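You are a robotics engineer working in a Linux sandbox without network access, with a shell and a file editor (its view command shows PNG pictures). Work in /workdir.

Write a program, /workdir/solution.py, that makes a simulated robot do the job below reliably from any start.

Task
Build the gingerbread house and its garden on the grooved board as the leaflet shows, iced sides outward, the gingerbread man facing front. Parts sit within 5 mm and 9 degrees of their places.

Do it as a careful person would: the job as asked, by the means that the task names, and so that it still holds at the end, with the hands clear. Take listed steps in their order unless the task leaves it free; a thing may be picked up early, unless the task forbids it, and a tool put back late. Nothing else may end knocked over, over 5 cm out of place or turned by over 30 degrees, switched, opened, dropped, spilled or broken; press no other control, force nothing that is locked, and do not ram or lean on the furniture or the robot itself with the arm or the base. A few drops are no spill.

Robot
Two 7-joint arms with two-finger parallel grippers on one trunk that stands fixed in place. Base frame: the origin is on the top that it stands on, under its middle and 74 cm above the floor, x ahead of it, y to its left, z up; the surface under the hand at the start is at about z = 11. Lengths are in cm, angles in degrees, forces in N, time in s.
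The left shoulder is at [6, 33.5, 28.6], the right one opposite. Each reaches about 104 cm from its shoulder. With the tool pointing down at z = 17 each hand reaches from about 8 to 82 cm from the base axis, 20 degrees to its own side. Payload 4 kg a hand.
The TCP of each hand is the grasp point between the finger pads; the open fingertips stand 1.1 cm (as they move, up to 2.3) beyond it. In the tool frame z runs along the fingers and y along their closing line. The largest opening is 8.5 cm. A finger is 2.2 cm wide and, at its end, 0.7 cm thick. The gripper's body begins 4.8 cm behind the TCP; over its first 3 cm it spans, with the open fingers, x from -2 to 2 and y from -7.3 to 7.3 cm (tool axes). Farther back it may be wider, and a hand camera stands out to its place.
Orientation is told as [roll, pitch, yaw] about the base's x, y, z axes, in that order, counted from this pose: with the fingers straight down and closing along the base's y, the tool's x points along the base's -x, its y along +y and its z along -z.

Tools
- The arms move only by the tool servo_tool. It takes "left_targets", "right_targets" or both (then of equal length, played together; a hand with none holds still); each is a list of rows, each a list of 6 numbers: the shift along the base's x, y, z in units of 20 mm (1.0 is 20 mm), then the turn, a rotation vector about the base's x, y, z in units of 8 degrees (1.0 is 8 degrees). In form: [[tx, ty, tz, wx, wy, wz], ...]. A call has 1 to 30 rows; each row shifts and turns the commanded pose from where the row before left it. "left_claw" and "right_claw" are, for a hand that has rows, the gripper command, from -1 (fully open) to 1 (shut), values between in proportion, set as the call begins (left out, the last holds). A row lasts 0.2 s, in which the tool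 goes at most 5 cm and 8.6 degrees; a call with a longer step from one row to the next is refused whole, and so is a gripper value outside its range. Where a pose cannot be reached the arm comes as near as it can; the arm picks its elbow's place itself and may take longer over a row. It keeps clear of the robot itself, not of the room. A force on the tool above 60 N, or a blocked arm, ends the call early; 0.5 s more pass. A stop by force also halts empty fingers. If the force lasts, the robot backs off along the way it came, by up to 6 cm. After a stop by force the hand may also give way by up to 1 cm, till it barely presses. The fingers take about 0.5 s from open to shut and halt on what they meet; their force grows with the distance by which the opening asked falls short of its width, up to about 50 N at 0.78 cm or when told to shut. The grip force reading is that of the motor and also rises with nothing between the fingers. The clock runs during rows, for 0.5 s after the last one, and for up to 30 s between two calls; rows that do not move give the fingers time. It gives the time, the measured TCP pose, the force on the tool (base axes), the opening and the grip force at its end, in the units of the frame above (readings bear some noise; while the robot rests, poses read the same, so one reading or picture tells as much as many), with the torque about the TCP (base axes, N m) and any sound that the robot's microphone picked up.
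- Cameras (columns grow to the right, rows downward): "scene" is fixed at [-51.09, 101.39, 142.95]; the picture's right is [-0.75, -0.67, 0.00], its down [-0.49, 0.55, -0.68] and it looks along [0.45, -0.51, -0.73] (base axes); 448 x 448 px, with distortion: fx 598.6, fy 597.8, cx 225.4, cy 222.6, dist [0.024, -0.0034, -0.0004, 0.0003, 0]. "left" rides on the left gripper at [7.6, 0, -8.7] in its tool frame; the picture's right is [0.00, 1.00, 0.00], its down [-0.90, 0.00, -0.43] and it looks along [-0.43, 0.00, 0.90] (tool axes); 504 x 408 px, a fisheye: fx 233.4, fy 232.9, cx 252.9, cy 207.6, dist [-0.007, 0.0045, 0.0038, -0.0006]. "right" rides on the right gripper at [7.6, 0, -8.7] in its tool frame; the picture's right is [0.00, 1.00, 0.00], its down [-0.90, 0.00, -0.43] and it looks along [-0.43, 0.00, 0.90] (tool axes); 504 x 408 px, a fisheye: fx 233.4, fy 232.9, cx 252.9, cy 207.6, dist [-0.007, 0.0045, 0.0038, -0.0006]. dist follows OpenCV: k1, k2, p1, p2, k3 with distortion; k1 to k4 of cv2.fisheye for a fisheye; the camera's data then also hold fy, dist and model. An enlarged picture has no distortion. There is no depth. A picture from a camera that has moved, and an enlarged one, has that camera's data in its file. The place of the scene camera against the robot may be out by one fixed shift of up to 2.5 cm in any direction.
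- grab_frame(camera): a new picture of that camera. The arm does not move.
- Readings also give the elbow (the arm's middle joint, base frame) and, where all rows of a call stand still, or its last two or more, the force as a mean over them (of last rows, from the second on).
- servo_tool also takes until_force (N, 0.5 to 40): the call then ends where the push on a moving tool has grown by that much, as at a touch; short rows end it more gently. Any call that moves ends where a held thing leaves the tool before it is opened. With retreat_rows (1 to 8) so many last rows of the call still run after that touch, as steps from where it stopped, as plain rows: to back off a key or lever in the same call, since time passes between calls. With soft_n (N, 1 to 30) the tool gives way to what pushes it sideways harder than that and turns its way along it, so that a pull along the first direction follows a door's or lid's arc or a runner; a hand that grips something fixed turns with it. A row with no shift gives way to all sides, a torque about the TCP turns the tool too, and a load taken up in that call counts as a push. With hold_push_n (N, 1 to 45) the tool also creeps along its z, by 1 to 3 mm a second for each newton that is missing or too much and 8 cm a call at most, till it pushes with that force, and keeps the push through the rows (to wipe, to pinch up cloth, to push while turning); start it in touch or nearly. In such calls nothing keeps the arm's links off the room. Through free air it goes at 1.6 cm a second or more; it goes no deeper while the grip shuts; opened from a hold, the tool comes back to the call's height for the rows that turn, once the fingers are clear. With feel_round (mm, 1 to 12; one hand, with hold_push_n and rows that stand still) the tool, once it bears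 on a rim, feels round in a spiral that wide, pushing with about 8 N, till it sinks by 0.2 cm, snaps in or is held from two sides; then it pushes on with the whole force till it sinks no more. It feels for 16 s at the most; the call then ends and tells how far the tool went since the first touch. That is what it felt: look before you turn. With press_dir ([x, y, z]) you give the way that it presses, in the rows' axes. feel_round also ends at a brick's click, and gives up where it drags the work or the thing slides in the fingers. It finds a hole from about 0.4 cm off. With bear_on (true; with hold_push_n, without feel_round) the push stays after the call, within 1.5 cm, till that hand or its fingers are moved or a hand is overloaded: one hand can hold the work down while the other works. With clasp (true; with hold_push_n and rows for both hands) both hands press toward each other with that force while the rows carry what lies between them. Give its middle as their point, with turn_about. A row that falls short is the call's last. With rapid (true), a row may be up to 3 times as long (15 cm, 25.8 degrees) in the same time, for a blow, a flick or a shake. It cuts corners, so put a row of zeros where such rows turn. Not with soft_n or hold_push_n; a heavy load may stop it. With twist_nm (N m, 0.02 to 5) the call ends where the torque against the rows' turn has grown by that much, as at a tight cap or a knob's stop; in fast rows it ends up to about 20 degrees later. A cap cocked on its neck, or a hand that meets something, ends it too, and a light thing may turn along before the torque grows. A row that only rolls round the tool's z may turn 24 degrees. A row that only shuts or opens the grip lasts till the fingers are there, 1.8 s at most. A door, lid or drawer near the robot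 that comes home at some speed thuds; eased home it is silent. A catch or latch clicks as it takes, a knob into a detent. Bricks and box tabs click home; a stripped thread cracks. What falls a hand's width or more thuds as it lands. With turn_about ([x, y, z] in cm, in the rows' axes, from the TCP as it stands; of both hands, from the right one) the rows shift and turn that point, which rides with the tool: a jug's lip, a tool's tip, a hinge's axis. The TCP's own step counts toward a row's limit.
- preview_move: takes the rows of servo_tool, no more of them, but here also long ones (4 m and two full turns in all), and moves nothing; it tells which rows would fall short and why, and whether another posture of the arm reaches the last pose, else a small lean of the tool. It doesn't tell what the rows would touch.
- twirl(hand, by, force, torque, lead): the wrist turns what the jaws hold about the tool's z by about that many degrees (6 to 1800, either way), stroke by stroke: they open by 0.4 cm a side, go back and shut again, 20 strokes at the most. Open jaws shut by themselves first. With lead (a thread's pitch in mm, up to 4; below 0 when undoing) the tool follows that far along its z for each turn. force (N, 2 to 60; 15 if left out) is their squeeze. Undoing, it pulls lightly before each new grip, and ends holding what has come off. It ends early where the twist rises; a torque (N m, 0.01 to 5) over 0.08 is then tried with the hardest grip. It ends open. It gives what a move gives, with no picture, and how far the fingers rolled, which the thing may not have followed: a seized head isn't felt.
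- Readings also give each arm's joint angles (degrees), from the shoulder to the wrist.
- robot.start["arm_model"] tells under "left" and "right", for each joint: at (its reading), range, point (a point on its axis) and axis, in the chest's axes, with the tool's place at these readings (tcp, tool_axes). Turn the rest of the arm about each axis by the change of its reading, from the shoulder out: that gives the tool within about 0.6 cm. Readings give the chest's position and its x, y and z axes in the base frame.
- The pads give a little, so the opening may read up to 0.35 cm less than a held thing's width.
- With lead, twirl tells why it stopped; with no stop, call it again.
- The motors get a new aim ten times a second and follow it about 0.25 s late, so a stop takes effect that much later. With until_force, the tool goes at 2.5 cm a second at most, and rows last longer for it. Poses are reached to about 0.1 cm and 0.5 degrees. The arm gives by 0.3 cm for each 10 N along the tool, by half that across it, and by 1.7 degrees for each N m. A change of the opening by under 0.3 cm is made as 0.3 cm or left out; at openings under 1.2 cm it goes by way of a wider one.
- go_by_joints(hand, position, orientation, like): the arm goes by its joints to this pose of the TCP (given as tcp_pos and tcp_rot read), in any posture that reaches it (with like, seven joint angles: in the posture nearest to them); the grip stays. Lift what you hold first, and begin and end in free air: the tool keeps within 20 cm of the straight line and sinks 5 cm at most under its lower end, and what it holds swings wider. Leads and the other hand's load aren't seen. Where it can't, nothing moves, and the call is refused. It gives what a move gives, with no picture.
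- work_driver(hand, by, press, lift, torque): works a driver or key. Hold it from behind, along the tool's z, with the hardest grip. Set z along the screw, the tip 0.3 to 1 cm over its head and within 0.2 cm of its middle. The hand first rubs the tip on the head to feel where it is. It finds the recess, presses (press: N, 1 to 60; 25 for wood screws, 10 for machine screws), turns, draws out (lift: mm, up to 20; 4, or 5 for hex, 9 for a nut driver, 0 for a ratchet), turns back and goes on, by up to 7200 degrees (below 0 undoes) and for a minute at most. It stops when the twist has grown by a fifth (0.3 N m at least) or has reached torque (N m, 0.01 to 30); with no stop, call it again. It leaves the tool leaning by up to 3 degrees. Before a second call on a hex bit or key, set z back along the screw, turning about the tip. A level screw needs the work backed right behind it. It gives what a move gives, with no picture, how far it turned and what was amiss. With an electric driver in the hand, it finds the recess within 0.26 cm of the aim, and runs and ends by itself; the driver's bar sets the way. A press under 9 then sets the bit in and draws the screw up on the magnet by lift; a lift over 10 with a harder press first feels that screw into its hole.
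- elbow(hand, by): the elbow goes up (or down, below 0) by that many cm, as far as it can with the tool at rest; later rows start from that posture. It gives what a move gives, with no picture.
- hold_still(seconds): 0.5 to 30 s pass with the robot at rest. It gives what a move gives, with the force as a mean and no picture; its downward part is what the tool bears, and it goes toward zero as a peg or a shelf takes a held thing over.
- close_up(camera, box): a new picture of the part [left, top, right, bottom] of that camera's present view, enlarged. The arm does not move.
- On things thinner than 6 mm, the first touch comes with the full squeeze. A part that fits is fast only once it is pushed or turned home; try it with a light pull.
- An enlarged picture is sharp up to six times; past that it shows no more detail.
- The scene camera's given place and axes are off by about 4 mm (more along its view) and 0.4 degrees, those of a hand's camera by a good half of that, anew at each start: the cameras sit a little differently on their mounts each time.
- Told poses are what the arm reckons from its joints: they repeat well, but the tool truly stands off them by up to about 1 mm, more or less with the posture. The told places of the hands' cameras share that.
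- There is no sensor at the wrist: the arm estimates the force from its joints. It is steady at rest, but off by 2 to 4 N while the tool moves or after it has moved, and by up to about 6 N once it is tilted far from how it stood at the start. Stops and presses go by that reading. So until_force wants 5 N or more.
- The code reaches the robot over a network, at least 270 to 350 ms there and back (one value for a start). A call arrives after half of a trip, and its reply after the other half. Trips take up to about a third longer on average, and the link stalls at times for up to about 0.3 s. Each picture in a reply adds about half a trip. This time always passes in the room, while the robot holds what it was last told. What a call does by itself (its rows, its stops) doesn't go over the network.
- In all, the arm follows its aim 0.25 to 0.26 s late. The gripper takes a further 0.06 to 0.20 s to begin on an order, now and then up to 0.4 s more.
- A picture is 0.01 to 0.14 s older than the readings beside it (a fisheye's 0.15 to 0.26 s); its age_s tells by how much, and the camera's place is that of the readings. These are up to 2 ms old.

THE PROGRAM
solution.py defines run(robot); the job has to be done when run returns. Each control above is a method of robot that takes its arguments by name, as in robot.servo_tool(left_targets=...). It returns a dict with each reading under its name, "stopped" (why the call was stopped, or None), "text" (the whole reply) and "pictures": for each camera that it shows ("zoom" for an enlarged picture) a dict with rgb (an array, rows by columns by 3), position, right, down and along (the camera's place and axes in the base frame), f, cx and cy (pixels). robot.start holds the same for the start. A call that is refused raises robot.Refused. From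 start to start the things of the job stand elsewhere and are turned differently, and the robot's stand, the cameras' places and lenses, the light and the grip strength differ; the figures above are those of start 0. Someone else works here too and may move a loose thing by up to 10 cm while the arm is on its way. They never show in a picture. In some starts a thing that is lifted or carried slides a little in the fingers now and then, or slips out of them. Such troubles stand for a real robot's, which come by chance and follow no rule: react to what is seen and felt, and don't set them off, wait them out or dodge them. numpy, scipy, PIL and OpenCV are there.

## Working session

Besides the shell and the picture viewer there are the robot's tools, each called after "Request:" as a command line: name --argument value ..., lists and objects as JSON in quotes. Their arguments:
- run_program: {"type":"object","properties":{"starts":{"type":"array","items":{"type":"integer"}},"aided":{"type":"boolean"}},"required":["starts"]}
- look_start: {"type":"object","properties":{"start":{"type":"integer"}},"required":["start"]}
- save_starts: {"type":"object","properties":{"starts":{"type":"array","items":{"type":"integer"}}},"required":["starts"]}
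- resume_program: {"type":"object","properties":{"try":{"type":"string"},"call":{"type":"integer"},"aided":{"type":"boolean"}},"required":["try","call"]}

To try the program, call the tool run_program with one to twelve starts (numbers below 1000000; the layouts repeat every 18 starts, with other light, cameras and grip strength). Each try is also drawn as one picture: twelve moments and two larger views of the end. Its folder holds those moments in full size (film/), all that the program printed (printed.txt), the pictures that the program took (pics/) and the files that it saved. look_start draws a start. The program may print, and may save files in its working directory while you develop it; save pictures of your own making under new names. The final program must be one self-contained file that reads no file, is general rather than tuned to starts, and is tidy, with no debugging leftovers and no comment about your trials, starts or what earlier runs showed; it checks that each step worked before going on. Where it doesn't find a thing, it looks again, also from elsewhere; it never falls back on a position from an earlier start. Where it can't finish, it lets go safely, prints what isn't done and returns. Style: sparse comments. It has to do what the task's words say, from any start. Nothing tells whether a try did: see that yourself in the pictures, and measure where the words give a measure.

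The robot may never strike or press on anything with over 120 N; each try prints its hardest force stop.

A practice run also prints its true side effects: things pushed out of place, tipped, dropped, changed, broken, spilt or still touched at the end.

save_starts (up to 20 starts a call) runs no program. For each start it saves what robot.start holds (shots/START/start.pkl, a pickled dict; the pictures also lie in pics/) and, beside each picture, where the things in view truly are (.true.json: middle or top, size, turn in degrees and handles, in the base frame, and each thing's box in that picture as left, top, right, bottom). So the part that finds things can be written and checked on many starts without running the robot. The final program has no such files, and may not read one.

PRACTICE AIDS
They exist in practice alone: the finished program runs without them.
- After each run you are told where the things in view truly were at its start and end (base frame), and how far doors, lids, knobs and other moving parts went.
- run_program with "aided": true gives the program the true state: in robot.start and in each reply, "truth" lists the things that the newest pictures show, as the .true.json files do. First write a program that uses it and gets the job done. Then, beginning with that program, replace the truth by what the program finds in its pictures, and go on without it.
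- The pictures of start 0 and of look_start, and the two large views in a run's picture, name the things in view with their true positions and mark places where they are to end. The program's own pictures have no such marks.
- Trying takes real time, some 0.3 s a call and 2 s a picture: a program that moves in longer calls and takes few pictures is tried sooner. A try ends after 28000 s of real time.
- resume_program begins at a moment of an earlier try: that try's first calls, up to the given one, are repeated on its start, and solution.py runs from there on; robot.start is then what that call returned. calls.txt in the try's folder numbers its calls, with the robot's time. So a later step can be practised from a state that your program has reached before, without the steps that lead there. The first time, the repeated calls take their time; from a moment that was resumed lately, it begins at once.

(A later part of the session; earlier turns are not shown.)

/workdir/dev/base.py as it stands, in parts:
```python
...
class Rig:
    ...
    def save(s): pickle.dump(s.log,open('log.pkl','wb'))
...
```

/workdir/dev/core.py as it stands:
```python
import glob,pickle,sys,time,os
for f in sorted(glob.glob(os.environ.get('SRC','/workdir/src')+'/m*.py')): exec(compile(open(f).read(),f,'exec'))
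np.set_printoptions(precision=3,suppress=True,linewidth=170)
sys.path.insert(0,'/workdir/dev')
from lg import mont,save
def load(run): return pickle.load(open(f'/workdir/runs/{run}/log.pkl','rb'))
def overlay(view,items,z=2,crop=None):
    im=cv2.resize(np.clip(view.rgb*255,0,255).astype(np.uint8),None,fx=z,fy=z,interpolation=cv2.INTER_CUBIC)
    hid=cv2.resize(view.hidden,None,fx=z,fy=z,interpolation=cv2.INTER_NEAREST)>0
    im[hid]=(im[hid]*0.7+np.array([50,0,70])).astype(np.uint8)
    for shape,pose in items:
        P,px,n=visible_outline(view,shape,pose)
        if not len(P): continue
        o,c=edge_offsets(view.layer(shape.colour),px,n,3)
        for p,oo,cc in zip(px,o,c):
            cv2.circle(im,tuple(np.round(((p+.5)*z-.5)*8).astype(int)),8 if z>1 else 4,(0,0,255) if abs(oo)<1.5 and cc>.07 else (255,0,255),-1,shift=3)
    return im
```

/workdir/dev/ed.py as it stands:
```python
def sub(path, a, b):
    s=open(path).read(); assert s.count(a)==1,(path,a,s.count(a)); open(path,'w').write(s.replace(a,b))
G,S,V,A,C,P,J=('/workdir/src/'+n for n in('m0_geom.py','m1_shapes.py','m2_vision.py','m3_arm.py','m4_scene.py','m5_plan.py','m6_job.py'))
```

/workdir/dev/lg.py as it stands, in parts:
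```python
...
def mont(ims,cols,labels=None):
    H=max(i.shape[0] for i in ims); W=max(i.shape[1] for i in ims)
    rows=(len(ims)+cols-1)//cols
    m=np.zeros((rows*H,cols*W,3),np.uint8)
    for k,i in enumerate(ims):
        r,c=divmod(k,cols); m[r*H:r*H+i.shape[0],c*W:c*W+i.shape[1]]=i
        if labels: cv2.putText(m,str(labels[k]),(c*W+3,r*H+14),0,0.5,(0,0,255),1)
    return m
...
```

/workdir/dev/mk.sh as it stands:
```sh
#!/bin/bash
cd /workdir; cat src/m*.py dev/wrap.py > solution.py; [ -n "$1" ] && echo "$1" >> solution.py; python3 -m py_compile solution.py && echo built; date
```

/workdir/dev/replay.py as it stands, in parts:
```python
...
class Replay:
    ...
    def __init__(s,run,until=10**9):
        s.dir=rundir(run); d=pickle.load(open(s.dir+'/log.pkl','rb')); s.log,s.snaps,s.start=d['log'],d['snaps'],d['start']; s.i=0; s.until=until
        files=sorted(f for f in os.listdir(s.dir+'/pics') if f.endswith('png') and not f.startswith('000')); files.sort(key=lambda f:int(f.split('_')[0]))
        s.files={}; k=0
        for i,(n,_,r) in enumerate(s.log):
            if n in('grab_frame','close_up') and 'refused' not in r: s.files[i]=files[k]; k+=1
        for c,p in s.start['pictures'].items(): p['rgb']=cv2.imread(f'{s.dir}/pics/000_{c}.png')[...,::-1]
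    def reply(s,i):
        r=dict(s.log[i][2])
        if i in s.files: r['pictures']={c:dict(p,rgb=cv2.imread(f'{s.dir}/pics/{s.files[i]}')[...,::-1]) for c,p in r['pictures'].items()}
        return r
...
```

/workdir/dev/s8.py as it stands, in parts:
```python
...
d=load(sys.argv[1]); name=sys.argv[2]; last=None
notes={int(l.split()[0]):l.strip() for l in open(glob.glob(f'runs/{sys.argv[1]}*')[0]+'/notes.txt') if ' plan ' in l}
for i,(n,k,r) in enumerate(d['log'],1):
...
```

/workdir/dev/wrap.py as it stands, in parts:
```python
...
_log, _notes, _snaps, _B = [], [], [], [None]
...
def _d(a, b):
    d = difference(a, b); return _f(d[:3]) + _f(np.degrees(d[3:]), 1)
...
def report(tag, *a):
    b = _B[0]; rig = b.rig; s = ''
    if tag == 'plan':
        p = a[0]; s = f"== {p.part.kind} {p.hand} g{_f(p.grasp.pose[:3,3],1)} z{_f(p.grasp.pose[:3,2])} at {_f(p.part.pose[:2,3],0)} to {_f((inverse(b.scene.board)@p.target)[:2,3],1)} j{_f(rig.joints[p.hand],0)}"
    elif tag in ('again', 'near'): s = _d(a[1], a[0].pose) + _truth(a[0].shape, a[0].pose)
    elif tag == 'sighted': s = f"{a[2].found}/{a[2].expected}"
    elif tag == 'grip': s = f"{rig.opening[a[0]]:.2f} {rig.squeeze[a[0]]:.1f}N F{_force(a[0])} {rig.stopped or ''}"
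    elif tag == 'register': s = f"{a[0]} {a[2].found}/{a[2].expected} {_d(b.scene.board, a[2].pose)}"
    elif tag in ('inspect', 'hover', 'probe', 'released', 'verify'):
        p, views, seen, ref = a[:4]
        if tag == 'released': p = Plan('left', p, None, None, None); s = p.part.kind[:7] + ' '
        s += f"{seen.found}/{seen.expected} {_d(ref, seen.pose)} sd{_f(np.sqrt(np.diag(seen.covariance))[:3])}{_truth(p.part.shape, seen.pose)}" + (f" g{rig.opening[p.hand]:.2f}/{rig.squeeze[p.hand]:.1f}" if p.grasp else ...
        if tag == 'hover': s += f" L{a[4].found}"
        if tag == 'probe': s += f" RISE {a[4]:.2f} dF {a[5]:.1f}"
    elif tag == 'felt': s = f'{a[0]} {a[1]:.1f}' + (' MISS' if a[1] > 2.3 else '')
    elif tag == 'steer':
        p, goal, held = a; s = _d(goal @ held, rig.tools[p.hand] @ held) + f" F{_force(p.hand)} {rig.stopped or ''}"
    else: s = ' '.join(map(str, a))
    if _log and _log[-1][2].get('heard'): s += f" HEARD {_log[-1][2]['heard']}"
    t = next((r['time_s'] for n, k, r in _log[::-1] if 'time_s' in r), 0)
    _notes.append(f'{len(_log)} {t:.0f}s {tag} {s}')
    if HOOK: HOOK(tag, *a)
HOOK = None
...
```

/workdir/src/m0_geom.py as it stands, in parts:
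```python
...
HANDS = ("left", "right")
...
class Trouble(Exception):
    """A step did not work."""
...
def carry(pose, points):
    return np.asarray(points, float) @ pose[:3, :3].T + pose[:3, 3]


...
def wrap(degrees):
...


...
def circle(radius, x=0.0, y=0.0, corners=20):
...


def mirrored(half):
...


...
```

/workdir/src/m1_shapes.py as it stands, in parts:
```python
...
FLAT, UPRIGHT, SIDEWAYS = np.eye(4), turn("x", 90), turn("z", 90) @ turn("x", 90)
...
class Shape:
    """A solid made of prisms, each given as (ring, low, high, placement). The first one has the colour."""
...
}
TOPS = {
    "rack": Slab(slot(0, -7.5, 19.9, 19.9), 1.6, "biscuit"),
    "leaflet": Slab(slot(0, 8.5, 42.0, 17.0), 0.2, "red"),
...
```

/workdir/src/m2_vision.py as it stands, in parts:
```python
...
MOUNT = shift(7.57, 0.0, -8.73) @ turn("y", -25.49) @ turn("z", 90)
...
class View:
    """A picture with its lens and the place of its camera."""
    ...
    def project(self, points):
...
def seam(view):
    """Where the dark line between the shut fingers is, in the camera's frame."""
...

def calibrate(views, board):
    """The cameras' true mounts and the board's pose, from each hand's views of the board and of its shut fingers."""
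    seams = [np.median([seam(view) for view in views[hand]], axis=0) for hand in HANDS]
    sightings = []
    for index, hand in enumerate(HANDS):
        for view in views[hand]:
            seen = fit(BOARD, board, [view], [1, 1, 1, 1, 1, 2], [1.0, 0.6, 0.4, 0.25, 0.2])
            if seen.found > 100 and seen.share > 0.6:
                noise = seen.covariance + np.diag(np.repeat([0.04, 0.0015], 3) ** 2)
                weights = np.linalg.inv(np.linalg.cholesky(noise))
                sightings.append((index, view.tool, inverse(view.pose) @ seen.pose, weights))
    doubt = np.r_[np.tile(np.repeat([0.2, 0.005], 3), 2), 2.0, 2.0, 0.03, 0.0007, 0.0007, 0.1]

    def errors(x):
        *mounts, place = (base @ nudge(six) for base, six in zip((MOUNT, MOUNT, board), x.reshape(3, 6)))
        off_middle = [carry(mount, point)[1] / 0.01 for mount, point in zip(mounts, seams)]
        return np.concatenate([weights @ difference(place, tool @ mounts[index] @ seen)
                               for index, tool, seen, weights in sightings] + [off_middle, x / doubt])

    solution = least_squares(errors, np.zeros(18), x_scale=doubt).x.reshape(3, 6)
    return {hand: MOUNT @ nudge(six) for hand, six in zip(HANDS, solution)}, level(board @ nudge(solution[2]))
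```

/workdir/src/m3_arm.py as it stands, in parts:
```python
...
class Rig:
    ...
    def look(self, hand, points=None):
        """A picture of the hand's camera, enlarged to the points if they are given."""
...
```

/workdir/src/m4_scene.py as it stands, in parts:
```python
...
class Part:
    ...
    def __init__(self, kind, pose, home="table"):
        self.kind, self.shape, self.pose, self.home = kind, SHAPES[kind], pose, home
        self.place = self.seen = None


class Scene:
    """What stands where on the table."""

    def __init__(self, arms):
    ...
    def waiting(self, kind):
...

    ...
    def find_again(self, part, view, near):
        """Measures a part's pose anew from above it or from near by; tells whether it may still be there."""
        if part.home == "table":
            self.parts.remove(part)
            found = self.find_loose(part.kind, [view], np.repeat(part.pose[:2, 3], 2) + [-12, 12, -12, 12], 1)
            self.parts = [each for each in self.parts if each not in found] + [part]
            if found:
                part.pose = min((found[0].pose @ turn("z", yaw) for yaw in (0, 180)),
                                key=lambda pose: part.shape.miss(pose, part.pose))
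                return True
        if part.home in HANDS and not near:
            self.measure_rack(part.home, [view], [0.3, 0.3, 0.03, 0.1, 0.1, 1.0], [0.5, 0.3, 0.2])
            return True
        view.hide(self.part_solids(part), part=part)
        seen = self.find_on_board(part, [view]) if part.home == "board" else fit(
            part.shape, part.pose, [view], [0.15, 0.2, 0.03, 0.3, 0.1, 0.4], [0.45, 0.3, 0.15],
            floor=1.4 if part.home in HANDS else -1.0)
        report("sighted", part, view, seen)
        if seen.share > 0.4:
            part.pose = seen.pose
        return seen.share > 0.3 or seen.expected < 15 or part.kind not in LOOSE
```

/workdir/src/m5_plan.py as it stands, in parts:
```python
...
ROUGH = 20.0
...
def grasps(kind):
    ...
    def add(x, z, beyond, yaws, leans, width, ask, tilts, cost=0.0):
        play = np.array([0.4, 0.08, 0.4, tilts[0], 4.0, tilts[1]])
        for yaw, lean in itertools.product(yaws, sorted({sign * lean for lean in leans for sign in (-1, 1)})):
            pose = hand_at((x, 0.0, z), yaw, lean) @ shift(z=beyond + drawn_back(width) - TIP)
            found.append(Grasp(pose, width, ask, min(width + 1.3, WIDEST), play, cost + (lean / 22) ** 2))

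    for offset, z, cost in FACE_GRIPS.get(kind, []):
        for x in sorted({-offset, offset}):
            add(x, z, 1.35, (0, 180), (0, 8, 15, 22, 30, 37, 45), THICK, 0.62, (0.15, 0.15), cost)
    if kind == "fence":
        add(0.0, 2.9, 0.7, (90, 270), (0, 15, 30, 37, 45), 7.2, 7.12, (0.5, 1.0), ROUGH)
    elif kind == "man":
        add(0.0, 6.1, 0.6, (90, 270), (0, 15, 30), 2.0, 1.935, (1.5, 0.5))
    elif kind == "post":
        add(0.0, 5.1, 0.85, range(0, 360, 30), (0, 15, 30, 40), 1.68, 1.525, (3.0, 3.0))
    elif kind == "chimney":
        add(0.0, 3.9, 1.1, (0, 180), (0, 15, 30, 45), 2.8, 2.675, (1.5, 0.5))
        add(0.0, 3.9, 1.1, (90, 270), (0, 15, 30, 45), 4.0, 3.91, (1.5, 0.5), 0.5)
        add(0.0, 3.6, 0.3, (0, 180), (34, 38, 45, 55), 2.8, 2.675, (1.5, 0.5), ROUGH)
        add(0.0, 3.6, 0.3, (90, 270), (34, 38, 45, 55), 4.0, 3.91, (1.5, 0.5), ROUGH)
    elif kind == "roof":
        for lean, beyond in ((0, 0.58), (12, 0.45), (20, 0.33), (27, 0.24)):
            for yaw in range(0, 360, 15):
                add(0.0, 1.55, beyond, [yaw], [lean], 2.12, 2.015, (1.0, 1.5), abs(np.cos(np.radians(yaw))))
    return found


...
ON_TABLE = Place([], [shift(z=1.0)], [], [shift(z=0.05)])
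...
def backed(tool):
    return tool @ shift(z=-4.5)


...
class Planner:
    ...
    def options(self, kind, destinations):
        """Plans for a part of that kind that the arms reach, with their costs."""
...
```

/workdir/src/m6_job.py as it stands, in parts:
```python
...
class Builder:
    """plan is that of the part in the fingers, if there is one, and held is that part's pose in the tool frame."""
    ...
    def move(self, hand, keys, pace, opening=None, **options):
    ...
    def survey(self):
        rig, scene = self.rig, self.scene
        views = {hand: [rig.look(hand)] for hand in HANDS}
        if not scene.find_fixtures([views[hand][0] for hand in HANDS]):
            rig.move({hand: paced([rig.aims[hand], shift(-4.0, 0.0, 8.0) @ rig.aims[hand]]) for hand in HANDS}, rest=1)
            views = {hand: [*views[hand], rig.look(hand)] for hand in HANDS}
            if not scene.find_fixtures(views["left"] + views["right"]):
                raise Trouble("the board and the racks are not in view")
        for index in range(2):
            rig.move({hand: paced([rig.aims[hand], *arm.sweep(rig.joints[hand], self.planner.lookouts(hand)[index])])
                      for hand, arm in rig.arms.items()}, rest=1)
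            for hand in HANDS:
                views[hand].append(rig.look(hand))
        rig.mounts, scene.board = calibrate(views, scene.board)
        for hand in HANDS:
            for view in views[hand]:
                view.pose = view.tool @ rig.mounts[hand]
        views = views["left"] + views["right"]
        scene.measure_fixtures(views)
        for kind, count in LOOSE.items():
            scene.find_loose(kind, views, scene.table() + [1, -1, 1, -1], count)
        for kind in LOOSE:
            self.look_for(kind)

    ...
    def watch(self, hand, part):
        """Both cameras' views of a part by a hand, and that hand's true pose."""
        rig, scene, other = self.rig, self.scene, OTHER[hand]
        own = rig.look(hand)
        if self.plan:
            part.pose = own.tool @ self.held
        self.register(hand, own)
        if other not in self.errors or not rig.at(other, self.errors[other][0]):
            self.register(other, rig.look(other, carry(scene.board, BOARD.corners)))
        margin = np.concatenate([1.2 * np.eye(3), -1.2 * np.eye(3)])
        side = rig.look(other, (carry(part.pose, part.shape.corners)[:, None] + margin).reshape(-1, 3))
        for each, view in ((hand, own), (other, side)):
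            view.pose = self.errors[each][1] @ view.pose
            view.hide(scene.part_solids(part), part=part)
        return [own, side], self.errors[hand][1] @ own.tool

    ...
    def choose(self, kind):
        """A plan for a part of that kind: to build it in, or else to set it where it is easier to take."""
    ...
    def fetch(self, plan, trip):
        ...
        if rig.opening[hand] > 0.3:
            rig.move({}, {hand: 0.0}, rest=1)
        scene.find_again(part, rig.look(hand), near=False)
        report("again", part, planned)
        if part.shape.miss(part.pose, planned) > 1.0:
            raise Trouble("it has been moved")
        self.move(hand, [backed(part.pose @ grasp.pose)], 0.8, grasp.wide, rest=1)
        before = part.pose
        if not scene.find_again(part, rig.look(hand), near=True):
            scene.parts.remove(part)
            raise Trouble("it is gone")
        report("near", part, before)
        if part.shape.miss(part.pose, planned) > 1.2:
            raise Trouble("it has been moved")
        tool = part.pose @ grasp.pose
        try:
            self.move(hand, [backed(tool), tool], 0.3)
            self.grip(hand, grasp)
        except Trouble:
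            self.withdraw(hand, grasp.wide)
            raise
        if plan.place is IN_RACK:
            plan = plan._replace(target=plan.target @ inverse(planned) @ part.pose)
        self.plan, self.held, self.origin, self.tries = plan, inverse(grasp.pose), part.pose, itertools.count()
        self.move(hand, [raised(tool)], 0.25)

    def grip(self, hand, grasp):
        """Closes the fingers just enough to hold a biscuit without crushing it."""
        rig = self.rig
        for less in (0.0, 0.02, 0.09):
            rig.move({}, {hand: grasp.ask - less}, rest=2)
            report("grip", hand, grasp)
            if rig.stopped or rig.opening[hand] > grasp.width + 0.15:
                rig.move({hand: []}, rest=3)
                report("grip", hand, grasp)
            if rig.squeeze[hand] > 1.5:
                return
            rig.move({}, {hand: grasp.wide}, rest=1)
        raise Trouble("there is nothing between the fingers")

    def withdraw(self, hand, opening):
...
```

View /workdir/dev/a.png

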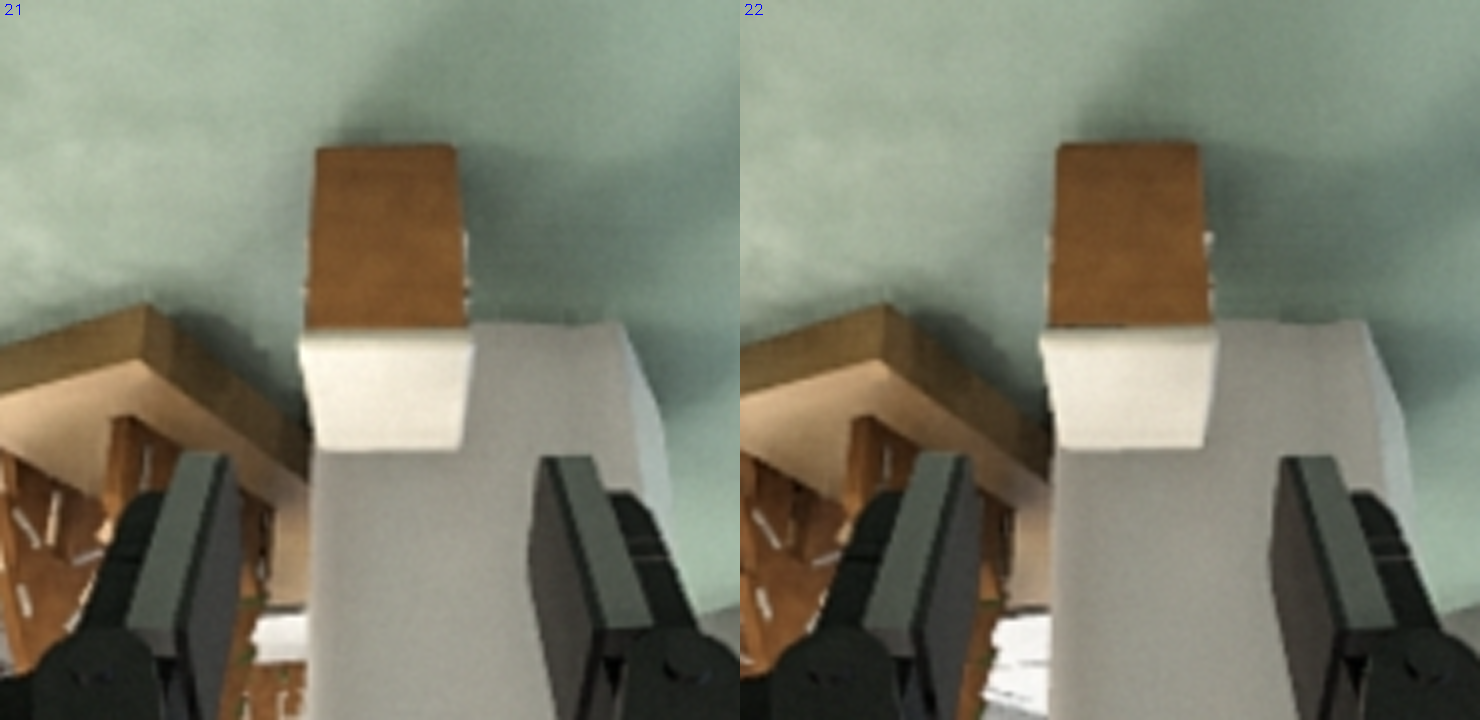

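```bash
cd /workdir/dev; python3 - <<'EOF'
from ed import *
sub(V,'''def calibrate(views, board):
    """The cameras' true mounts and the board's pose, from each hand's views of the board and of its shut fingers."""
    seams = [np.median([seam(view) for view in views[hand]], axis=0) for hand in HANDS]
''','''def calibrate(views, seams, board):
    """The cameras' true mounts and the board's pose, from each hand's views of the board and its fingers' seam."""
''')
sub(J,'''        rig.mounts, scene.board = calibrate(views, scene.board)
''','''        seams = [seam(rig.look(hand, carry(rig.tools[hand], [(1.1, 0.0, 0.0)]))) for hand in HANDS]
        report("seams", [round(carry(MOUNT, s)[1], 3) for s in seams], [[round(carry(MOUNT, seam(v))[1], 3) for v in views[h]] for h in HANDS])
        rig.mounts, scene.board = calibrate(views, seams, scene.board)
''')
sub(J,'''        if not scene.find_again(part, rig.look(hand), near=True):
''','''        if not scene.find_again(part, rig.look(hand, None if part.home == "table" else part.surround()), near=True):
''')
sub(J,'''        margin = np.concatenate([1.2 * np.eye(3), -1.2 * np.eye(3)])
        side = rig.look(other, (carry(part.pose, part.shape.corners)[:, None] + margin).reshape(-1, 3))
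''','''        side = rig.look(other, part.surround(1.2))
''')
sub(C,'''        self.place = self.seen = None
''','''        self.place = self.seen = None

    def surround(self, margin=0.0):
        offsets = margin * np.r_[np.eye(3), -np.eye(3)]
        return (carry(self.pose, self.shape.corners)[:, None] + offsets).reshape(-1, 3)
''')
sub(C,'''            part.shape, part.pose, [view], [0.15, 0.2, 0.03, 0.3, 0.1, 0.4], [0.45, 0.3, 0.15],
            floor''','''            EDGE_ON.get(part.kind, part.shape), part.pose, [view], [0.15, 0.2, 0.03, 0.3, 0.1, 0.4], [0.45, 0.3, 0.15],
            floor''')
sub(S,'''TOPS = {
''','''EDGE_ON = {"door": Shape([(mirrored([(1.1, 1.7), (1.1, 4.3), (0.55, 4.95)]), -0.47, 0.47, UPRIGHT)], "red")}
TOPS = {
''')
sub(J,'''        try:
            self.move(hand, [backed(tool), tool], 0.3)
            self.grip(hand, grasp)
        except Trouble:
            self.withdraw(hand, grasp.wide)
            raise
''','''        try:
            if not self.grip(hand, grasp, tool):
                scene.parts.remove(part)
                raise Trouble("it is not whole between the fingers")
        except Trouble:
            self.withdraw(hand, grasp.wide)
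            raise
''')
sub(J,'''    def grip(self, hand, grasp):
        """Closes the fingers just enough to hold a biscuit without crushing it."""
        rig = self.rig
        for less in (0.0, 0.02, 0.09):
            rig.move({}, {hand: grasp.ask - less}, rest=2)
            report("grip", hand, grasp)
            if rig.stopped or rig.opening[hand] > grasp.width + 0.15:
                rig.move({hand: []}, rest=3)
                report("grip", hand, grasp)
            if rig.squeeze[hand] > 1.5:
                return
            rig.move({}, {hand: grasp.wide}, rest=1)
        raise Trouble("there is nothing between the fingers")
''','''    def grip(self, hand, grasp, tool):
        """Closes the fingers just enough to hold a biscuit without crushing it; tells whether they hold it.

        They keep to the opening asked only if they were shut empty before.
        """
        rig = self.rig
        for less in (0.0, 0.03, 0.06, 0.09):
            if less:
                self.withdraw(hand, grasp.wide)
                for opening in (0.0, grasp.wide):
                    rig.move({}, {hand: opening}, rest=1)
            self.move(hand, [backed(tool), tool], 0.3)
            report("down", hand, grasp)
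            rig.move({}, {hand: grasp.ask - less}, rest=2)
            report("grip", hand, grasp)
            if rig.stopped or rig.opening[hand] > grasp.width + 0.15:
                rig.move({hand: []}, rest=3)
                report("grip", hand, grasp)
            if rig.squeeze[hand] > 1.5:
                break
        return 1.5 < rig.squeeze[hand] < 25.0
''')
sub(P,"THICK, 0.62, (0.15","THICK, 0.66, (0.15")
sub(P,"7.2, 7.12,","7.2, 7.125,")
sub(P,"2.0, 1.935,","2.0, 1.93,")
sub(P,"(0, 15, 30, 45), 2.8, 2.675,","(0, 15, 30, 45), 2.8, 2.72,")
sub(P,"(34, 38, 45, 55), 2.8, 2.675,","(34, 38, 45, 55), 2.8, 2.72,")
sub(P,"(0, 15, 30, 45), 4.0, 3.91,","(0, 15, 30, 45), 4.0, 3.94,")
sub(P,"(34, 38, 45, 55), 4.0, 3.91,","(34, 38, 45, 55), 4.0, 3.94,")
sub(P,"2.12, 2.015,","2.12, 2.02,")
sub('/workdir/dev/wrap.py',"    elif tag == 'sighted'","    elif tag == 'down': return HOOK and HOOK(tag, *a)\n    elif tag == 'sighted'")
EOF
cd ..; cat > dev/exp_picks.py <<'EOF'
def _try(b, kind):
    pl, rig = b.planner, b.rig
    for part in list(b.scene.waiting(kind)):
        opts = [(c, p) for c, p in pl.options(kind, lambda hand, part: [(0.0, ON_TABLE, part.pose)]) if p.part is part and (p.grasp.cost < ROUGH or kind == 'chimney')]
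        chosen = pl.choose(opts, rig.joints)
        if not chosen: print(kind, 'no plan'); continue
        def grip(hand, grasp, tool):
            ok = Builder.grip(b, hand, grasp, tool)
            raise Trouble('done' if ok else 'NOT HELD')
        b.grip = grip
        try: b.fetch(*chosen)
        except Trouble as t:
            if str(t) != 'done': print(kind, t)
_report = report
def report(tag, *a):
    if tag == 'down':
        rig = _B[0].rig; v = rig.look(a[0], carry(rig.tools[a[0]], [(1.1, 0, 1.0)]))
        _notes.append(f'{len(_log)} 0s down {_d(rig.aims[a[0]], v.tool)}')
    _report(tag, *a)
def _build(b):
    _snaps.append(dict(mounts=b.rig.mounts, board=b.scene.board))
    for kind in ('door', 'fence', 'chimney', 'man', 'lower tree', 'wall'): _try(b, kind)
Builder.build = _build
EOF
dev/mk.sh "$(cat dev/exp_picks.py)"
```

```text
built
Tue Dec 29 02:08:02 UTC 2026
```

Request:
run_program --starts '[42,43,40,19,33,28]' --aided true

```text
start 42: the program ran to its end; ended at 201 s after 100 calls; force stops 0; side effects: none; picture: runs/024_start42/film.png
truly, at the start (base frame, cm): grooved board middle [25.0, -0.6, 0.9], turned -90.0 degrees; doorway gable middle [33.5, 28.5, 6.7], turned -90.0 degrees; plain gable middle [33.5, -26.5, 6.7], turned -90.0 degrees; biscuit door middle [28.5, 21.7, 3.1], turned -90.0 degrees; gingerbread man middle [28.5, -20.3, 3.9], turned -90.0 degrees; window wall middle [28.5, 31.7, 4.1], turned -90.0 degrees; lower tree half middle [23.5, 23.9, 4.3], turned -90.0 degrees; upper tree half middle [23.5, 33.1, 4.4], turned -90.0 degrees; biscuit fence middle [18.5, 32.5, 2.5], turned -90.0 degrees; candy post middle [37.3, 24.1, 3.2], turned 34.0 degrees; window wall middle [28.5, -29.7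, 4.1], turned -90.0 degrees; lower tree half middle [23.5, -21.9, 4.3], turned -90.0 degrees; upper tree half middle [23.5, -31.1, 4.4], turned -90.0 degrees; biscuit fence middle [18.5, -30.5, 2.5], turned -90.0 degrees; candy post middle [55.6, -36.1, 3.2], turned 45.0 degrees; roof panel middle [11.2, 47.3, 1.3], turned -120.0 degrees
truly, at the end (base frame, cm): grooved board middle [25.0, -0.6, 0.9], turned -90.0 degrees; doorway gable middle [33.5, 28.5, 6.7], turned -90.0 degrees; plain gable middle [33.5, -26.5, 6.7], turned -90.0 degrees; biscuit door middle [28.5, 21.7, 3.1], turned -90.0 degrees; gingerbread man middle [28.5, -20.3, 3.9], turned -90.0 degrees; window wall middle [28.5, 31.8, 4.1], turned -90.0 degrees; lower tree half middle [23.6, 23.9, 4.3], turned -90.0 degrees; upper tree half middle [23.5, 33.1, 4.4], turned -90.0 degrees; biscuit fence middle [18.5, 32.5, 2.5], turned -90.0 degrees; candy post middle [37.3, 24.1, 3.2], turned 34.0 degrees; window wall middle [28.5, -29.7, 4.1], turned -90.0 degrees; lower tree half middle [23.5, -21.9, 4.3], turned -90.0 degrees; upper tree half middle [23.5, -31.1, 4.4], turned -90.0 degrees; biscuit fence middle [18.5, -30.5, 2.5], turned -90.0 degrees; candy post middle [55.6, -36.1, 3.2], turned 45.0 degrees; roof panel middle [11.2, 47.3, 1.3], turned -120.0 degrees
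Not in place: plain gable, wall, wall, doorway gable, door, roof, roof, chimney, lower tree, lower tree, upper tree, upper tree, man, fence, fence, post, post
placed 0

start 43: the program ran to its end; ended at 215 s after 108 calls; force stops 0; side effects: none; picture: runs/024_start43/film.png
truly, at the start (base frame, cm): grooved board middle [21.3, -6.1, 0.9], turned -89.0 degrees; doorway gable middle [28.5, 23.5, 6.7], turned -90.0 degrees; plain gable middle [28.5, -31.5, 6.7], turned -90.0 degrees; biscuit door middle [23.5, 16.7, 3.1], turned -90.0 degrees; gingerbread man middle [23.5, -25.3, 3.9], turned -90.0 degrees; window wall middle [23.5, 26.7, 4.1], turned -90.0 degrees; lower tree half middle [18.5, 18.9, 4.3], turned -90.0 degrees; upper tree half middle [18.5, 28.1, 4.4], turned -90.0 degrees; biscuit fence middle [13.5, 27.5, 2.5], turned -90.0 degrees; window wall middle [23.5, -34.7, 4.1], turned -90.0 degrees; lower tree half middle [18.5, -26.9, 4.3], turned -90.0 degrees; upper tree half middle [18.5, -36.1, 4.4], turned -90.0 degrees; biscuit fence middle [13.5, -35.5, 2.5], turned -90.0 degrees; candy post middle [34.3, -25.0, 3.2], turned 109.0 degrees; roof panel middle [32.8, 43.2, 1.3], turned 102.0 degrees; roof panel middle [42.4, -47.8, 1.3], turned -85.0 degrees
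truly, at the end (base frame, cm): grooved board middle [21.3, -6.1, 0.9], turned -89.0 degrees; doorway gable middle [28.5, 23.5, 6.7], turned -90.0 degrees; plain gable middle [28.5, -31.5, 6.7], turned -90.0 degrees; biscuit door middle [23.5, 16.7, 3.1], turned -90.0 degrees; gingerbread man middle [23.5, -25.3, 3.9], turned -90.0 degrees; window wall middle [23.5, 26.7, 4.1], turned -90.0 degrees; lower tree half middle [18.5, 18.9, 4.3], turned -90.0 degrees; upper tree half middle [18.5, 28.1, 4.4], turned -90.0 degrees; biscuit fence middle [13.5, 27.5, 2.5], turned -90.0 degrees; candy post middle [2.9, 7.4, 3.2], turned -44.0 degrees; window wall middle [23.5, -34.7, 4.1], turned -90.0 degrees; lower tree half middle [18.5, -26.9, 4.3], turned -90.0 degrees; upper tree half middle [18.5, -36.1, 4.4], turned -90.0 degrees; biscuit fence middle [13.6, -35.5, 2.5], turned -90.0 degrees; candy post middle [34.3, -25.0, 3.2], turned 109.0 degrees; roof panel middle [32.8, 43.2, 1.3], turned 102.0 degrees
Not in place: plain gable, wall, wall, doorway gable, door, roof, roof, chimney, lower tree, lower tree, upper tree, upper tree, man, fence, fence, post, post
placed 0

start 40: the program ran to its end; ended at 210 s after 107 calls; force stops 0; side effects: none; picture: runs/024_start40/film.png
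truly, at the start (base frame, cm): grooved board middle [33.6, 13.5, 0.9], turned -90.0 degrees; doorway gable middle [43.5, 38.5, 6.7], turned -90.0 degrees; plain gable middle [43.5, -16.5, 6.7], turned -90.0 degrees; biscuit door middle [38.5, 31.7, 3.1], turned -90.0 degrees; gingerbread man middle [38.5, -10.3, 3.9], turned -90.0 degrees; window wall middle [38.5, 41.7, 4.1], turned -90.0 degrees; lower tree half middle [33.5, 33.9, 4.3], turned -90.0 degrees; upper tree half middle [33.5, 43.1, 4.4], turned -90.0 degrees; biscuit fence middle [28.5, 42.5, 2.5], turned -90.0 degrees; candy post middle [15.6, 46.3, 3.2], turned -4.0 degrees; window wall middle [38.5, -19.7, 4.1], turned -90.0 degrees; lower tree half middle [33.5, -11.9, 4.3], turned -90.0 degrees; upper tree half middle [33.5, -21.1, 4.4], turned -90.0 degrees; biscuit fence middle [28.5, -20.5, 2.5], turned -90.0 degrees; candy post middle [31.3, -6.1, 3.2], turned -27.0 degrees; roof panel middle [36.0, 61.4, 1.3], turned -15.0 degrees
truly, at the end (base frame, cm): grooved board middle [33.6, 13.5, 0.9], turned -90.0 degrees; doorway gable middle [43.5, 38.5, 6.7], turned -90.0 degrees; plain gable middle [43.5, -16.5, 6.7], turned -90.0 degrees; biscuit door middle [38.5, 31.7, 3.1], turned -90.0 degrees; gingerbread man middle [38.5, -10.3, 3.9], turned -90.0 degrees; window wall middle [38.5, 41.7, 4.1], turned -90.0 degrees; lower tree half middle [33.5, 33.9, 4.3], turned -90.0 degrees; upper tree half middle [33.5, 43.1, 4.4], turned -90.0 degrees; biscuit fence middle [28.5, 42.5, 2.5], turned -90.0 degrees; candy post middle [15.6, 46.3, 3.2], turned -4.0 degrees; window wall middle [38.5, -19.7, 4.1], turned -90.0 degrees; lower tree half middle [33.5, -11.9, 4.3], turned -89.0 degrees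; upper tree half middle [33.5, -21.1, 4.4], turned -90.0 degrees; biscuit fence middle [28.5, -20.5, 2.5], turned -90.0 degrees; candy post middle [31.3, -6.1, 3.2], turned -27.0 degrees; roof panel middle [36.0, 61.4, 1.3], turned -15.0 degrees
Not in place: plain gable, wall, wall, doorway gable, door, roof, roof, chimney, lower tree, lower tree, upper tree, upper tree, man, fence, fence, post, post
placed 0

start 19: the program ran to its end; ended at 226 s after 114 calls; force stops 0; side effects: none; picture: runs/024_start19/film.png
truly, at the start (base frame, cm): grooved board middle [33.5, 22.1, 0.9], turned -92.0 degrees; doorway gable middle [43.5, 48.5, 6.7], turned -90.0 degrees; plain gable middle [43.5, -6.5, 6.7], turned -90.0 degrees; biscuit door middle [38.5, 41.7, 3.1], turned -90.0 degrees; gingerbread man middle [38.5, -0.3, 3.9], turned -90.0 degrees; window wall middle [38.5, 51.7, 4.1], turned -90.0 degrees; lower tree half middle [33.5, 43.9, 4.3], turned -90.0 degrees; upper tree half middle [33.5, 53.1, 4.4], turned -90.0 degrees; biscuit fence middle [28.5, 52.5, 2.5], turned -90.0 degrees; candy post middle [38.5, 60.3, 3.2], turned 134.0 degrees; window wall middle [38.5, -9.7, 4.1], turned -90.0 degrees; lower tree half middle [33.5, -1.9, 4.3], turned -90.0 degrees; upper tree half middle [33.5, -11.1, 4.4], turned -90.0 degrees; biscuit fence middle [28.5, -10.5, 2.5], turned -90.0 degrees; candy post middle [54.4, -4.5, 3.2], turned 85.0 degrees; roof panel middle [14.6, 65.8, 1.3], turned -90.0 degrees
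truly, at the end (base frame, cm): grooved board middle [33.5, 22.1, 0.9], turned -92.0 degrees; doorway gable middle [43.5, 48.5, 6.7], turned -90.0 degrees; plain gable middle [43.5, -6.5, 6.7], turned -90.0 degrees; biscuit door middle [38.5, 41.7, 3.1], turned -90.0 degrees; gingerbread man middle [38.5, -0.3, 3.9], turned -90.0 degrees; window wall middle [38.5, 51.7, 4.1], turned -90.0 degrees; lower tree half middle [33.4, 43.9, 4.3], turned -90.0 degrees; upper tree half middle [33.5, 53.1, 4.4], turned -90.0 degrees; biscuit fence middle [28.5, 52.5, 2.5], turned -90.0 degrees; candy post middle [38.5, 60.3, 3.2], turned 134.0 degrees; window wall middle [38.5, -9.7, 4.1], turned -90.0 degrees; lower tree half middle [33.5, -1.9, 4.3], turned -90.0 degrees; upper tree half middle [33.5, -11.1, 4.4], turned -90.0 degrees; biscuit fence middle [28.5, -10.5, 2.5], turned -90.0 degrees; candy post middle [54.4, -4.5, 3.2], turned 85.0 degrees; roof panel middle [14.6, 65.8, 1.3], turned -90.0 degrees
Not in place: plain gable, wall, wall, doorway gable, door, roof, roof, chimney, lower tree, lower tree, upper tree, upper tree, man, fence, fence, post, post
placed 0

start 33: the program ran to its end; ended at 199 s after 100 calls; force stops 0; side effects: none; picture: runs/024_start33/film.png
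truly, at the start (base frame, cm): grooved board middle [33.3, 16.3, 0.9], turned -93.0 degrees; doorway gable middle [38.5, 43.5, 6.7], turned -90.0 degrees; plain gable middle [38.5, -11.5, 6.7], turned -90.0 degrees; biscuit door middle [33.5, 36.7, 3.1], turned -90.0 degrees; gingerbread man middle [33.5, -5.3, 3.9], turned -90.0 degrees; window wall middle [33.5, 46.7, 4.1], turned -90.0 degrees; lower tree half middle [28.5, 38.9, 4.3], turned -90.0 degrees; upper tree half middle [28.5, 48.1, 4.4], turned -90.0 degrees; biscuit fence middle [23.5, 47.5, 2.5], turned -90.0 degrees; candy post middle [19.4, 59.4, 3.2], turned -174.0 degrees; window wall middle [33.5, -14.7, 4.1], turned -90.0 degrees; lower tree half middle [28.5, -6.9, 4.3], turned -90.0 degrees; upper tree half middle [28.5, -16.1, 4.4], turned -90.0 degrees; biscuit fence middle [23.5, -15.5, 2.5], turned -90.0 degrees; candy post middle [9.0, 19.0, 3.2], turned -46.0 degrees; roof panel middle [6.2, 47.5, 1.3], turned 155.0 degrees
truly, at the end (base frame, cm): grooved board middle [33.3, 16.3, 0.9], turned -93.0 degrees; doorway gable middle [38.5, 43.5, 6.7], turned -90.0 degrees; plain gable middle [38.5, -11.5, 6.7], turned -90.0 degrees; biscuit door middle [33.5, 36.7, 3.1], turned -90.0 degrees; gingerbread man middle [33.5, -5.3, 3.9], turned -90.0 degrees; window wall middle [33.5, 46.7, 4.1], turned -90.0 degrees; lower tree half middle [28.4, 38.9, 4.3], turned -90.0 degrees; upper tree half middle [28.5, 48.1, 4.4], turned -90.0 degrees; biscuit fence middle [23.5, 47.5, 2.5], turned -90.0 degrees; candy post middle [19.4, 59.4, 3.2], turned -174.0 degrees; window wall middle [33.5, -14.7, 4.1], turned -90.0 degrees; lower tree half middle [28.5, -6.9, 4.3], turned -90.0 degrees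; upper tree half middle [28.5, -16.1, 4.4], turned -90.0 degrees; biscuit fence middle [23.5, -15.5, 2.5], turned -90.0 degrees; candy post middle [9.0, 19.0, 3.2], turned -46.0 degrees; roof panel middle [6.2, 47.5, 1.3], turned 155.0 degrees
Not in place: plain gable, wall, wall, doorway gable, door, roof, roof, chimney, lower tree, lower tree, upper tree, upper tree, man, fence, fence, post, post
placed 0

start 28: the program ran to its end; ended at 217 s after 114 calls; force stops 0; side effects: none; picture: runs/024_start28/film.png
truly, at the start (base frame, cm): grooved board middle [32.7, 0.8, 0.9], turned -95.0 degrees; doorway gable middle [38.5, 28.5, 6.7], turned -90.0 degrees; plain gable middle [38.5, -26.5, 6.7], turned -90.0 degrees; biscuit door middle [33.5, 21.7, 3.1], turned -90.0 degrees; gingerbread man middle [33.5, -20.3, 3.9], turned -90.0 degrees; window wall middle [33.5, 31.7, 4.1], turned -90.0 degrees; lower tree half middle [28.5, 23.9, 4.3], turned -90.0 degrees; upper tree half middle [28.5, 33.1, 4.4], turned -90.0 degrees; biscuit fence middle [23.5, 32.5, 2.5], turned -90.0 degrees; candy post middle [42.3, 21.9, 3.2], turned -157.0 degrees; window wall middle [33.5, -29.7, 4.1], turned -90.0 degrees; lower tree half middle [28.5, -21.9, 4.3], turned -90.0 degrees; upper tree half middle [28.5, -31.1, 4.4], turned -90.0 degrees; biscuit fence middle [23.5, -30.5, 2.5], turned -90.0 degrees; candy post middle [11.8, -13.0, 3.2], turned -120.0 degrees; roof panel middle [33.4, 47.0, 1.3], turned -111.0 degrees
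truly, at the end (base frame, cm): grooved board middle [32.7, 0.8, 0.9], turned -95.0 degrees; doorway gable middle [38.5, 28.5, 6.7], turned -90.0 degrees; plain gable middle [38.5, -26.5, 6.7], turned -90.0 degrees; biscuit door middle [33.5, 21.7, 3.1], turned -90.0 degrees; gingerbread man middle [33.5, -20.3, 3.9], turned -90.0 degrees; window wall middle [33.5, 31.7, 4.1], turned -90.0 degrees; lower tree half middle [28.4, 23.9, 4.3], turned -90.0 degrees; upper tree half middle [28.5, 33.1, 4.4], turned -90.0 degrees; biscuit fence middle [23.5, 32.5, 2.5], turned -90.0 degrees; candy post middle [42.3, 21.9, 3.2], turned -157.0 degrees; window wall middle [33.5, -29.7, 4.1], turned -90.0 degrees; lower tree half middle [28.5, -21.9, 4.3], turned -90.0 degrees; upper tree half middle [28.5, -31.1, 4.4], turned -90.0 degrees; biscuit fence middle [23.5, -30.5, 2.5], turned -90.0 degrees; candy post middle [11.8, -13.0, 3.2], turned -120.0 degrees; roof panel middle [33.4, 47.0, 1.3], turned -111.0 degrees
Not in place: plain gable, wall, wall, doorway gable, door, roof, roof, chimney, lower tree, lower tree, upper tree, upper tree, man, fence, fence, post, post
placed 0
```

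```bash
cd /workdir; for r in runs/024_*; do grep seams $r/notes.txt | sed 's/np.float64//g' | cut -d' ' -f4-; awk '/ plan /{printf "\n  %s %s:",$5,$6} / sighted /{printf " %s",$4} / down /{printf " dy%s",$5} / grip /{printf " %s/%s",$4,$5}' $r/notes.txt; echo; done; cat > dev/s13.py <<'EOF'
# 'down' pictures with the mid-plane drawn, by kind
from replay import *
ims=[];names=[]
for run in sorted(os.listdir('runs')):
    if not run.startswith(sys.argv[1]): continue
    R=Replay(run); mounts=R.snaps[0]['mounts']; kind=None
    for l in open(R.dir+'/notes.txt'):
        w=l.split()
        if w[2]=='plan': kind=w[4]; first=True
        if w[2]=='down' and kind in sys.argv[2].split(',') and first:
            first=False; i=int(w[0])-1; h=R.log[i][1]['camera']; p=R.reply(i)['pictures']['zoom']; v=View(p,mounts[h]); im=p['rgb'].copy()
            for zz in np.arange(-1,6,.5):
                for y in (-.35,.35):
                    q=v.project(carry(v.tool,(1.1,y,zz))); cv2.circle(im,tuple(np.round(q*8).astype(int)),10,(0,0,255),-1,shift=3)
            H,W=im.shape[:2]; ims.append(im[:,W//2-125:W//2+125]); names.append(f'{run[9:]} {w[0]}')
save('dev/a.png',mont(ims,6,names))
EOF
python3 dev/s13.py 024 door,fence
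```

```text
[(0.1), (0.07)] [[(0.059), (0.072), (0.068)], [(0.029), (0.068), (0.035)]]

  door left: 28/31 dy-0.05 0.67/3.6N
  fence left: 46/46 dy0.07 0.67/3.5N
  fence right: 44/46 dy-0.04 0.67/3.4N
  chimney right: dy-0.01 4.00/0.1N dy0.00 3.95/0.5N dy-0.03 3.95/3.8N
  man right: 15/33 dy0.03 2.04/4.3N
  lower tree: 55/68 dy0.02 0.67/3.1N
  lower tree: 59/72 dy-0.03 0.67/2.6N
  wall left: 78/102 dy0.09 0.67/2.9N
  wall right: 80/130 dy-0.04 0.67/2.8N
[(0.261), (0.109)] [[(0.23), (0.249), (0.231)], [(0.1), (0.083), (0.063)]]

  door left: 28/31 dy-0.00 0.72/3.8N
  fence left: 41/41 dy0.01 0.68/4.0N
  fence right: 39/39 dy0.07 0.68/4.1N
  chimney right: dy0.07 2.75/0.7N dy0.06 2.75/0.7N dy0.09 2.75/3.2N
  man right: 15/35 dy0.10 2.03/4.3N
  lower tree: 57/57 dy0.04 0.68/2.6N
  lower tree: 49/65 dy0.02 0.68/3.6N
  wall left: 42/68 dy-0.07 0.68/2.7N
  wall right: 76/96 dy0.03 0.68/2.5N
[(0.254), (0.088)] [[(0.242), (0.225), (0.226)], [(0.091), (0.12), (0.12)]]

  door left: 28/31 dy0.08 0.69/4.5N
  fence left: 42/43 dy-0.07 0.71/3.7N
  fence right: 45/46 dy0.05 0.69/4.0N
  chimney right: dy-0.04 2.76/2.7N
  man right: 17/34 dy-0.02 2.00/4.6N
  lower tree: 63/73 dy-0.04 0.69/3.4N
  lower tree: 59/70 dy0.08 0.69/4.0N
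  wall left: 29/68 dy0.00 0.69/2.7N
  wall right: 85/130 dy0.02 0.69/3.4N
[(-0.044), (0.088)] [[(-0.057), (-0.043), (-0.04)], [(0.078), (0.092), (0.085)]]

  door left: 28/31 dy0.07 0.72/4.3N
  fence left: 46/46 dy-0.06 0.67/4.2N
  fence right: 46/46 dy0.09 0.72/4.4N
  chimney right: dy-0.01 2.75/0.6N dy-0.04 2.75/4.0N
  man right: 18/35 dy0.04 2.00/4.8N
  lower tree: 65/68 dy-0.03 0.67/4.4N
  lower tree: 70/78 dy0.07 0.67/3.8N
  wall left: 77/101 dy-0.04 0.67/3.3N
  wall right: 84/101 dy-0.04 0.67/3.1N
[(0.111), (0.021)] [[(0.1), (0.08), (0.1)], [(0.015), (-0.025), (-0.023)]]

  door left: 28/31 dy-0.09 0.68/4.1N
  fence right: 51/64 dy-0.03 0.68/3.3N
  fence right: 37/39 dy-0.08 0.71/4.5N
  chimney right: 39/44 dy0.04 2.75/2.3N
  man right: 16/37 dy-0.08 2.04/5.9N
  lower tree: 50/50 dy-0.10 0.68/4.1N
  lower tree: 56/71 dy-0.09 0.68/3.9N
  wall left: 75/99 dy0.07 0.68/2.8N
  wall right: 84/104 dy0.08 0.68/3.1N
[(0.07), (0.197)] [[(0.058), (0.074), (0.059)], [(0.178), (0.212), (0.179)]]

  door left: 28/31 dy0.05 0.69/4.1N
  fence left: 38/38 dy0.11 0.71/3.9N
  fence right: 38/38 dy-0.05 0.71/4.4N
  chimney right: 51/57 39/45 dy-0.04 2.81/1.5N dy-0.04 2.81/5.7N
  man right: 19/37 dy-0.04 2.05/5.4N
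  lower tree: 66/71 dy0.12 0.69/3.6N
  lower tree: 46/66 dy0.05 0.69/2.9N
  wall right: 77/113 dy0.05 0.69/3.0N
  wall right: 87/95 dy-0.08 0.69/3.0N
```

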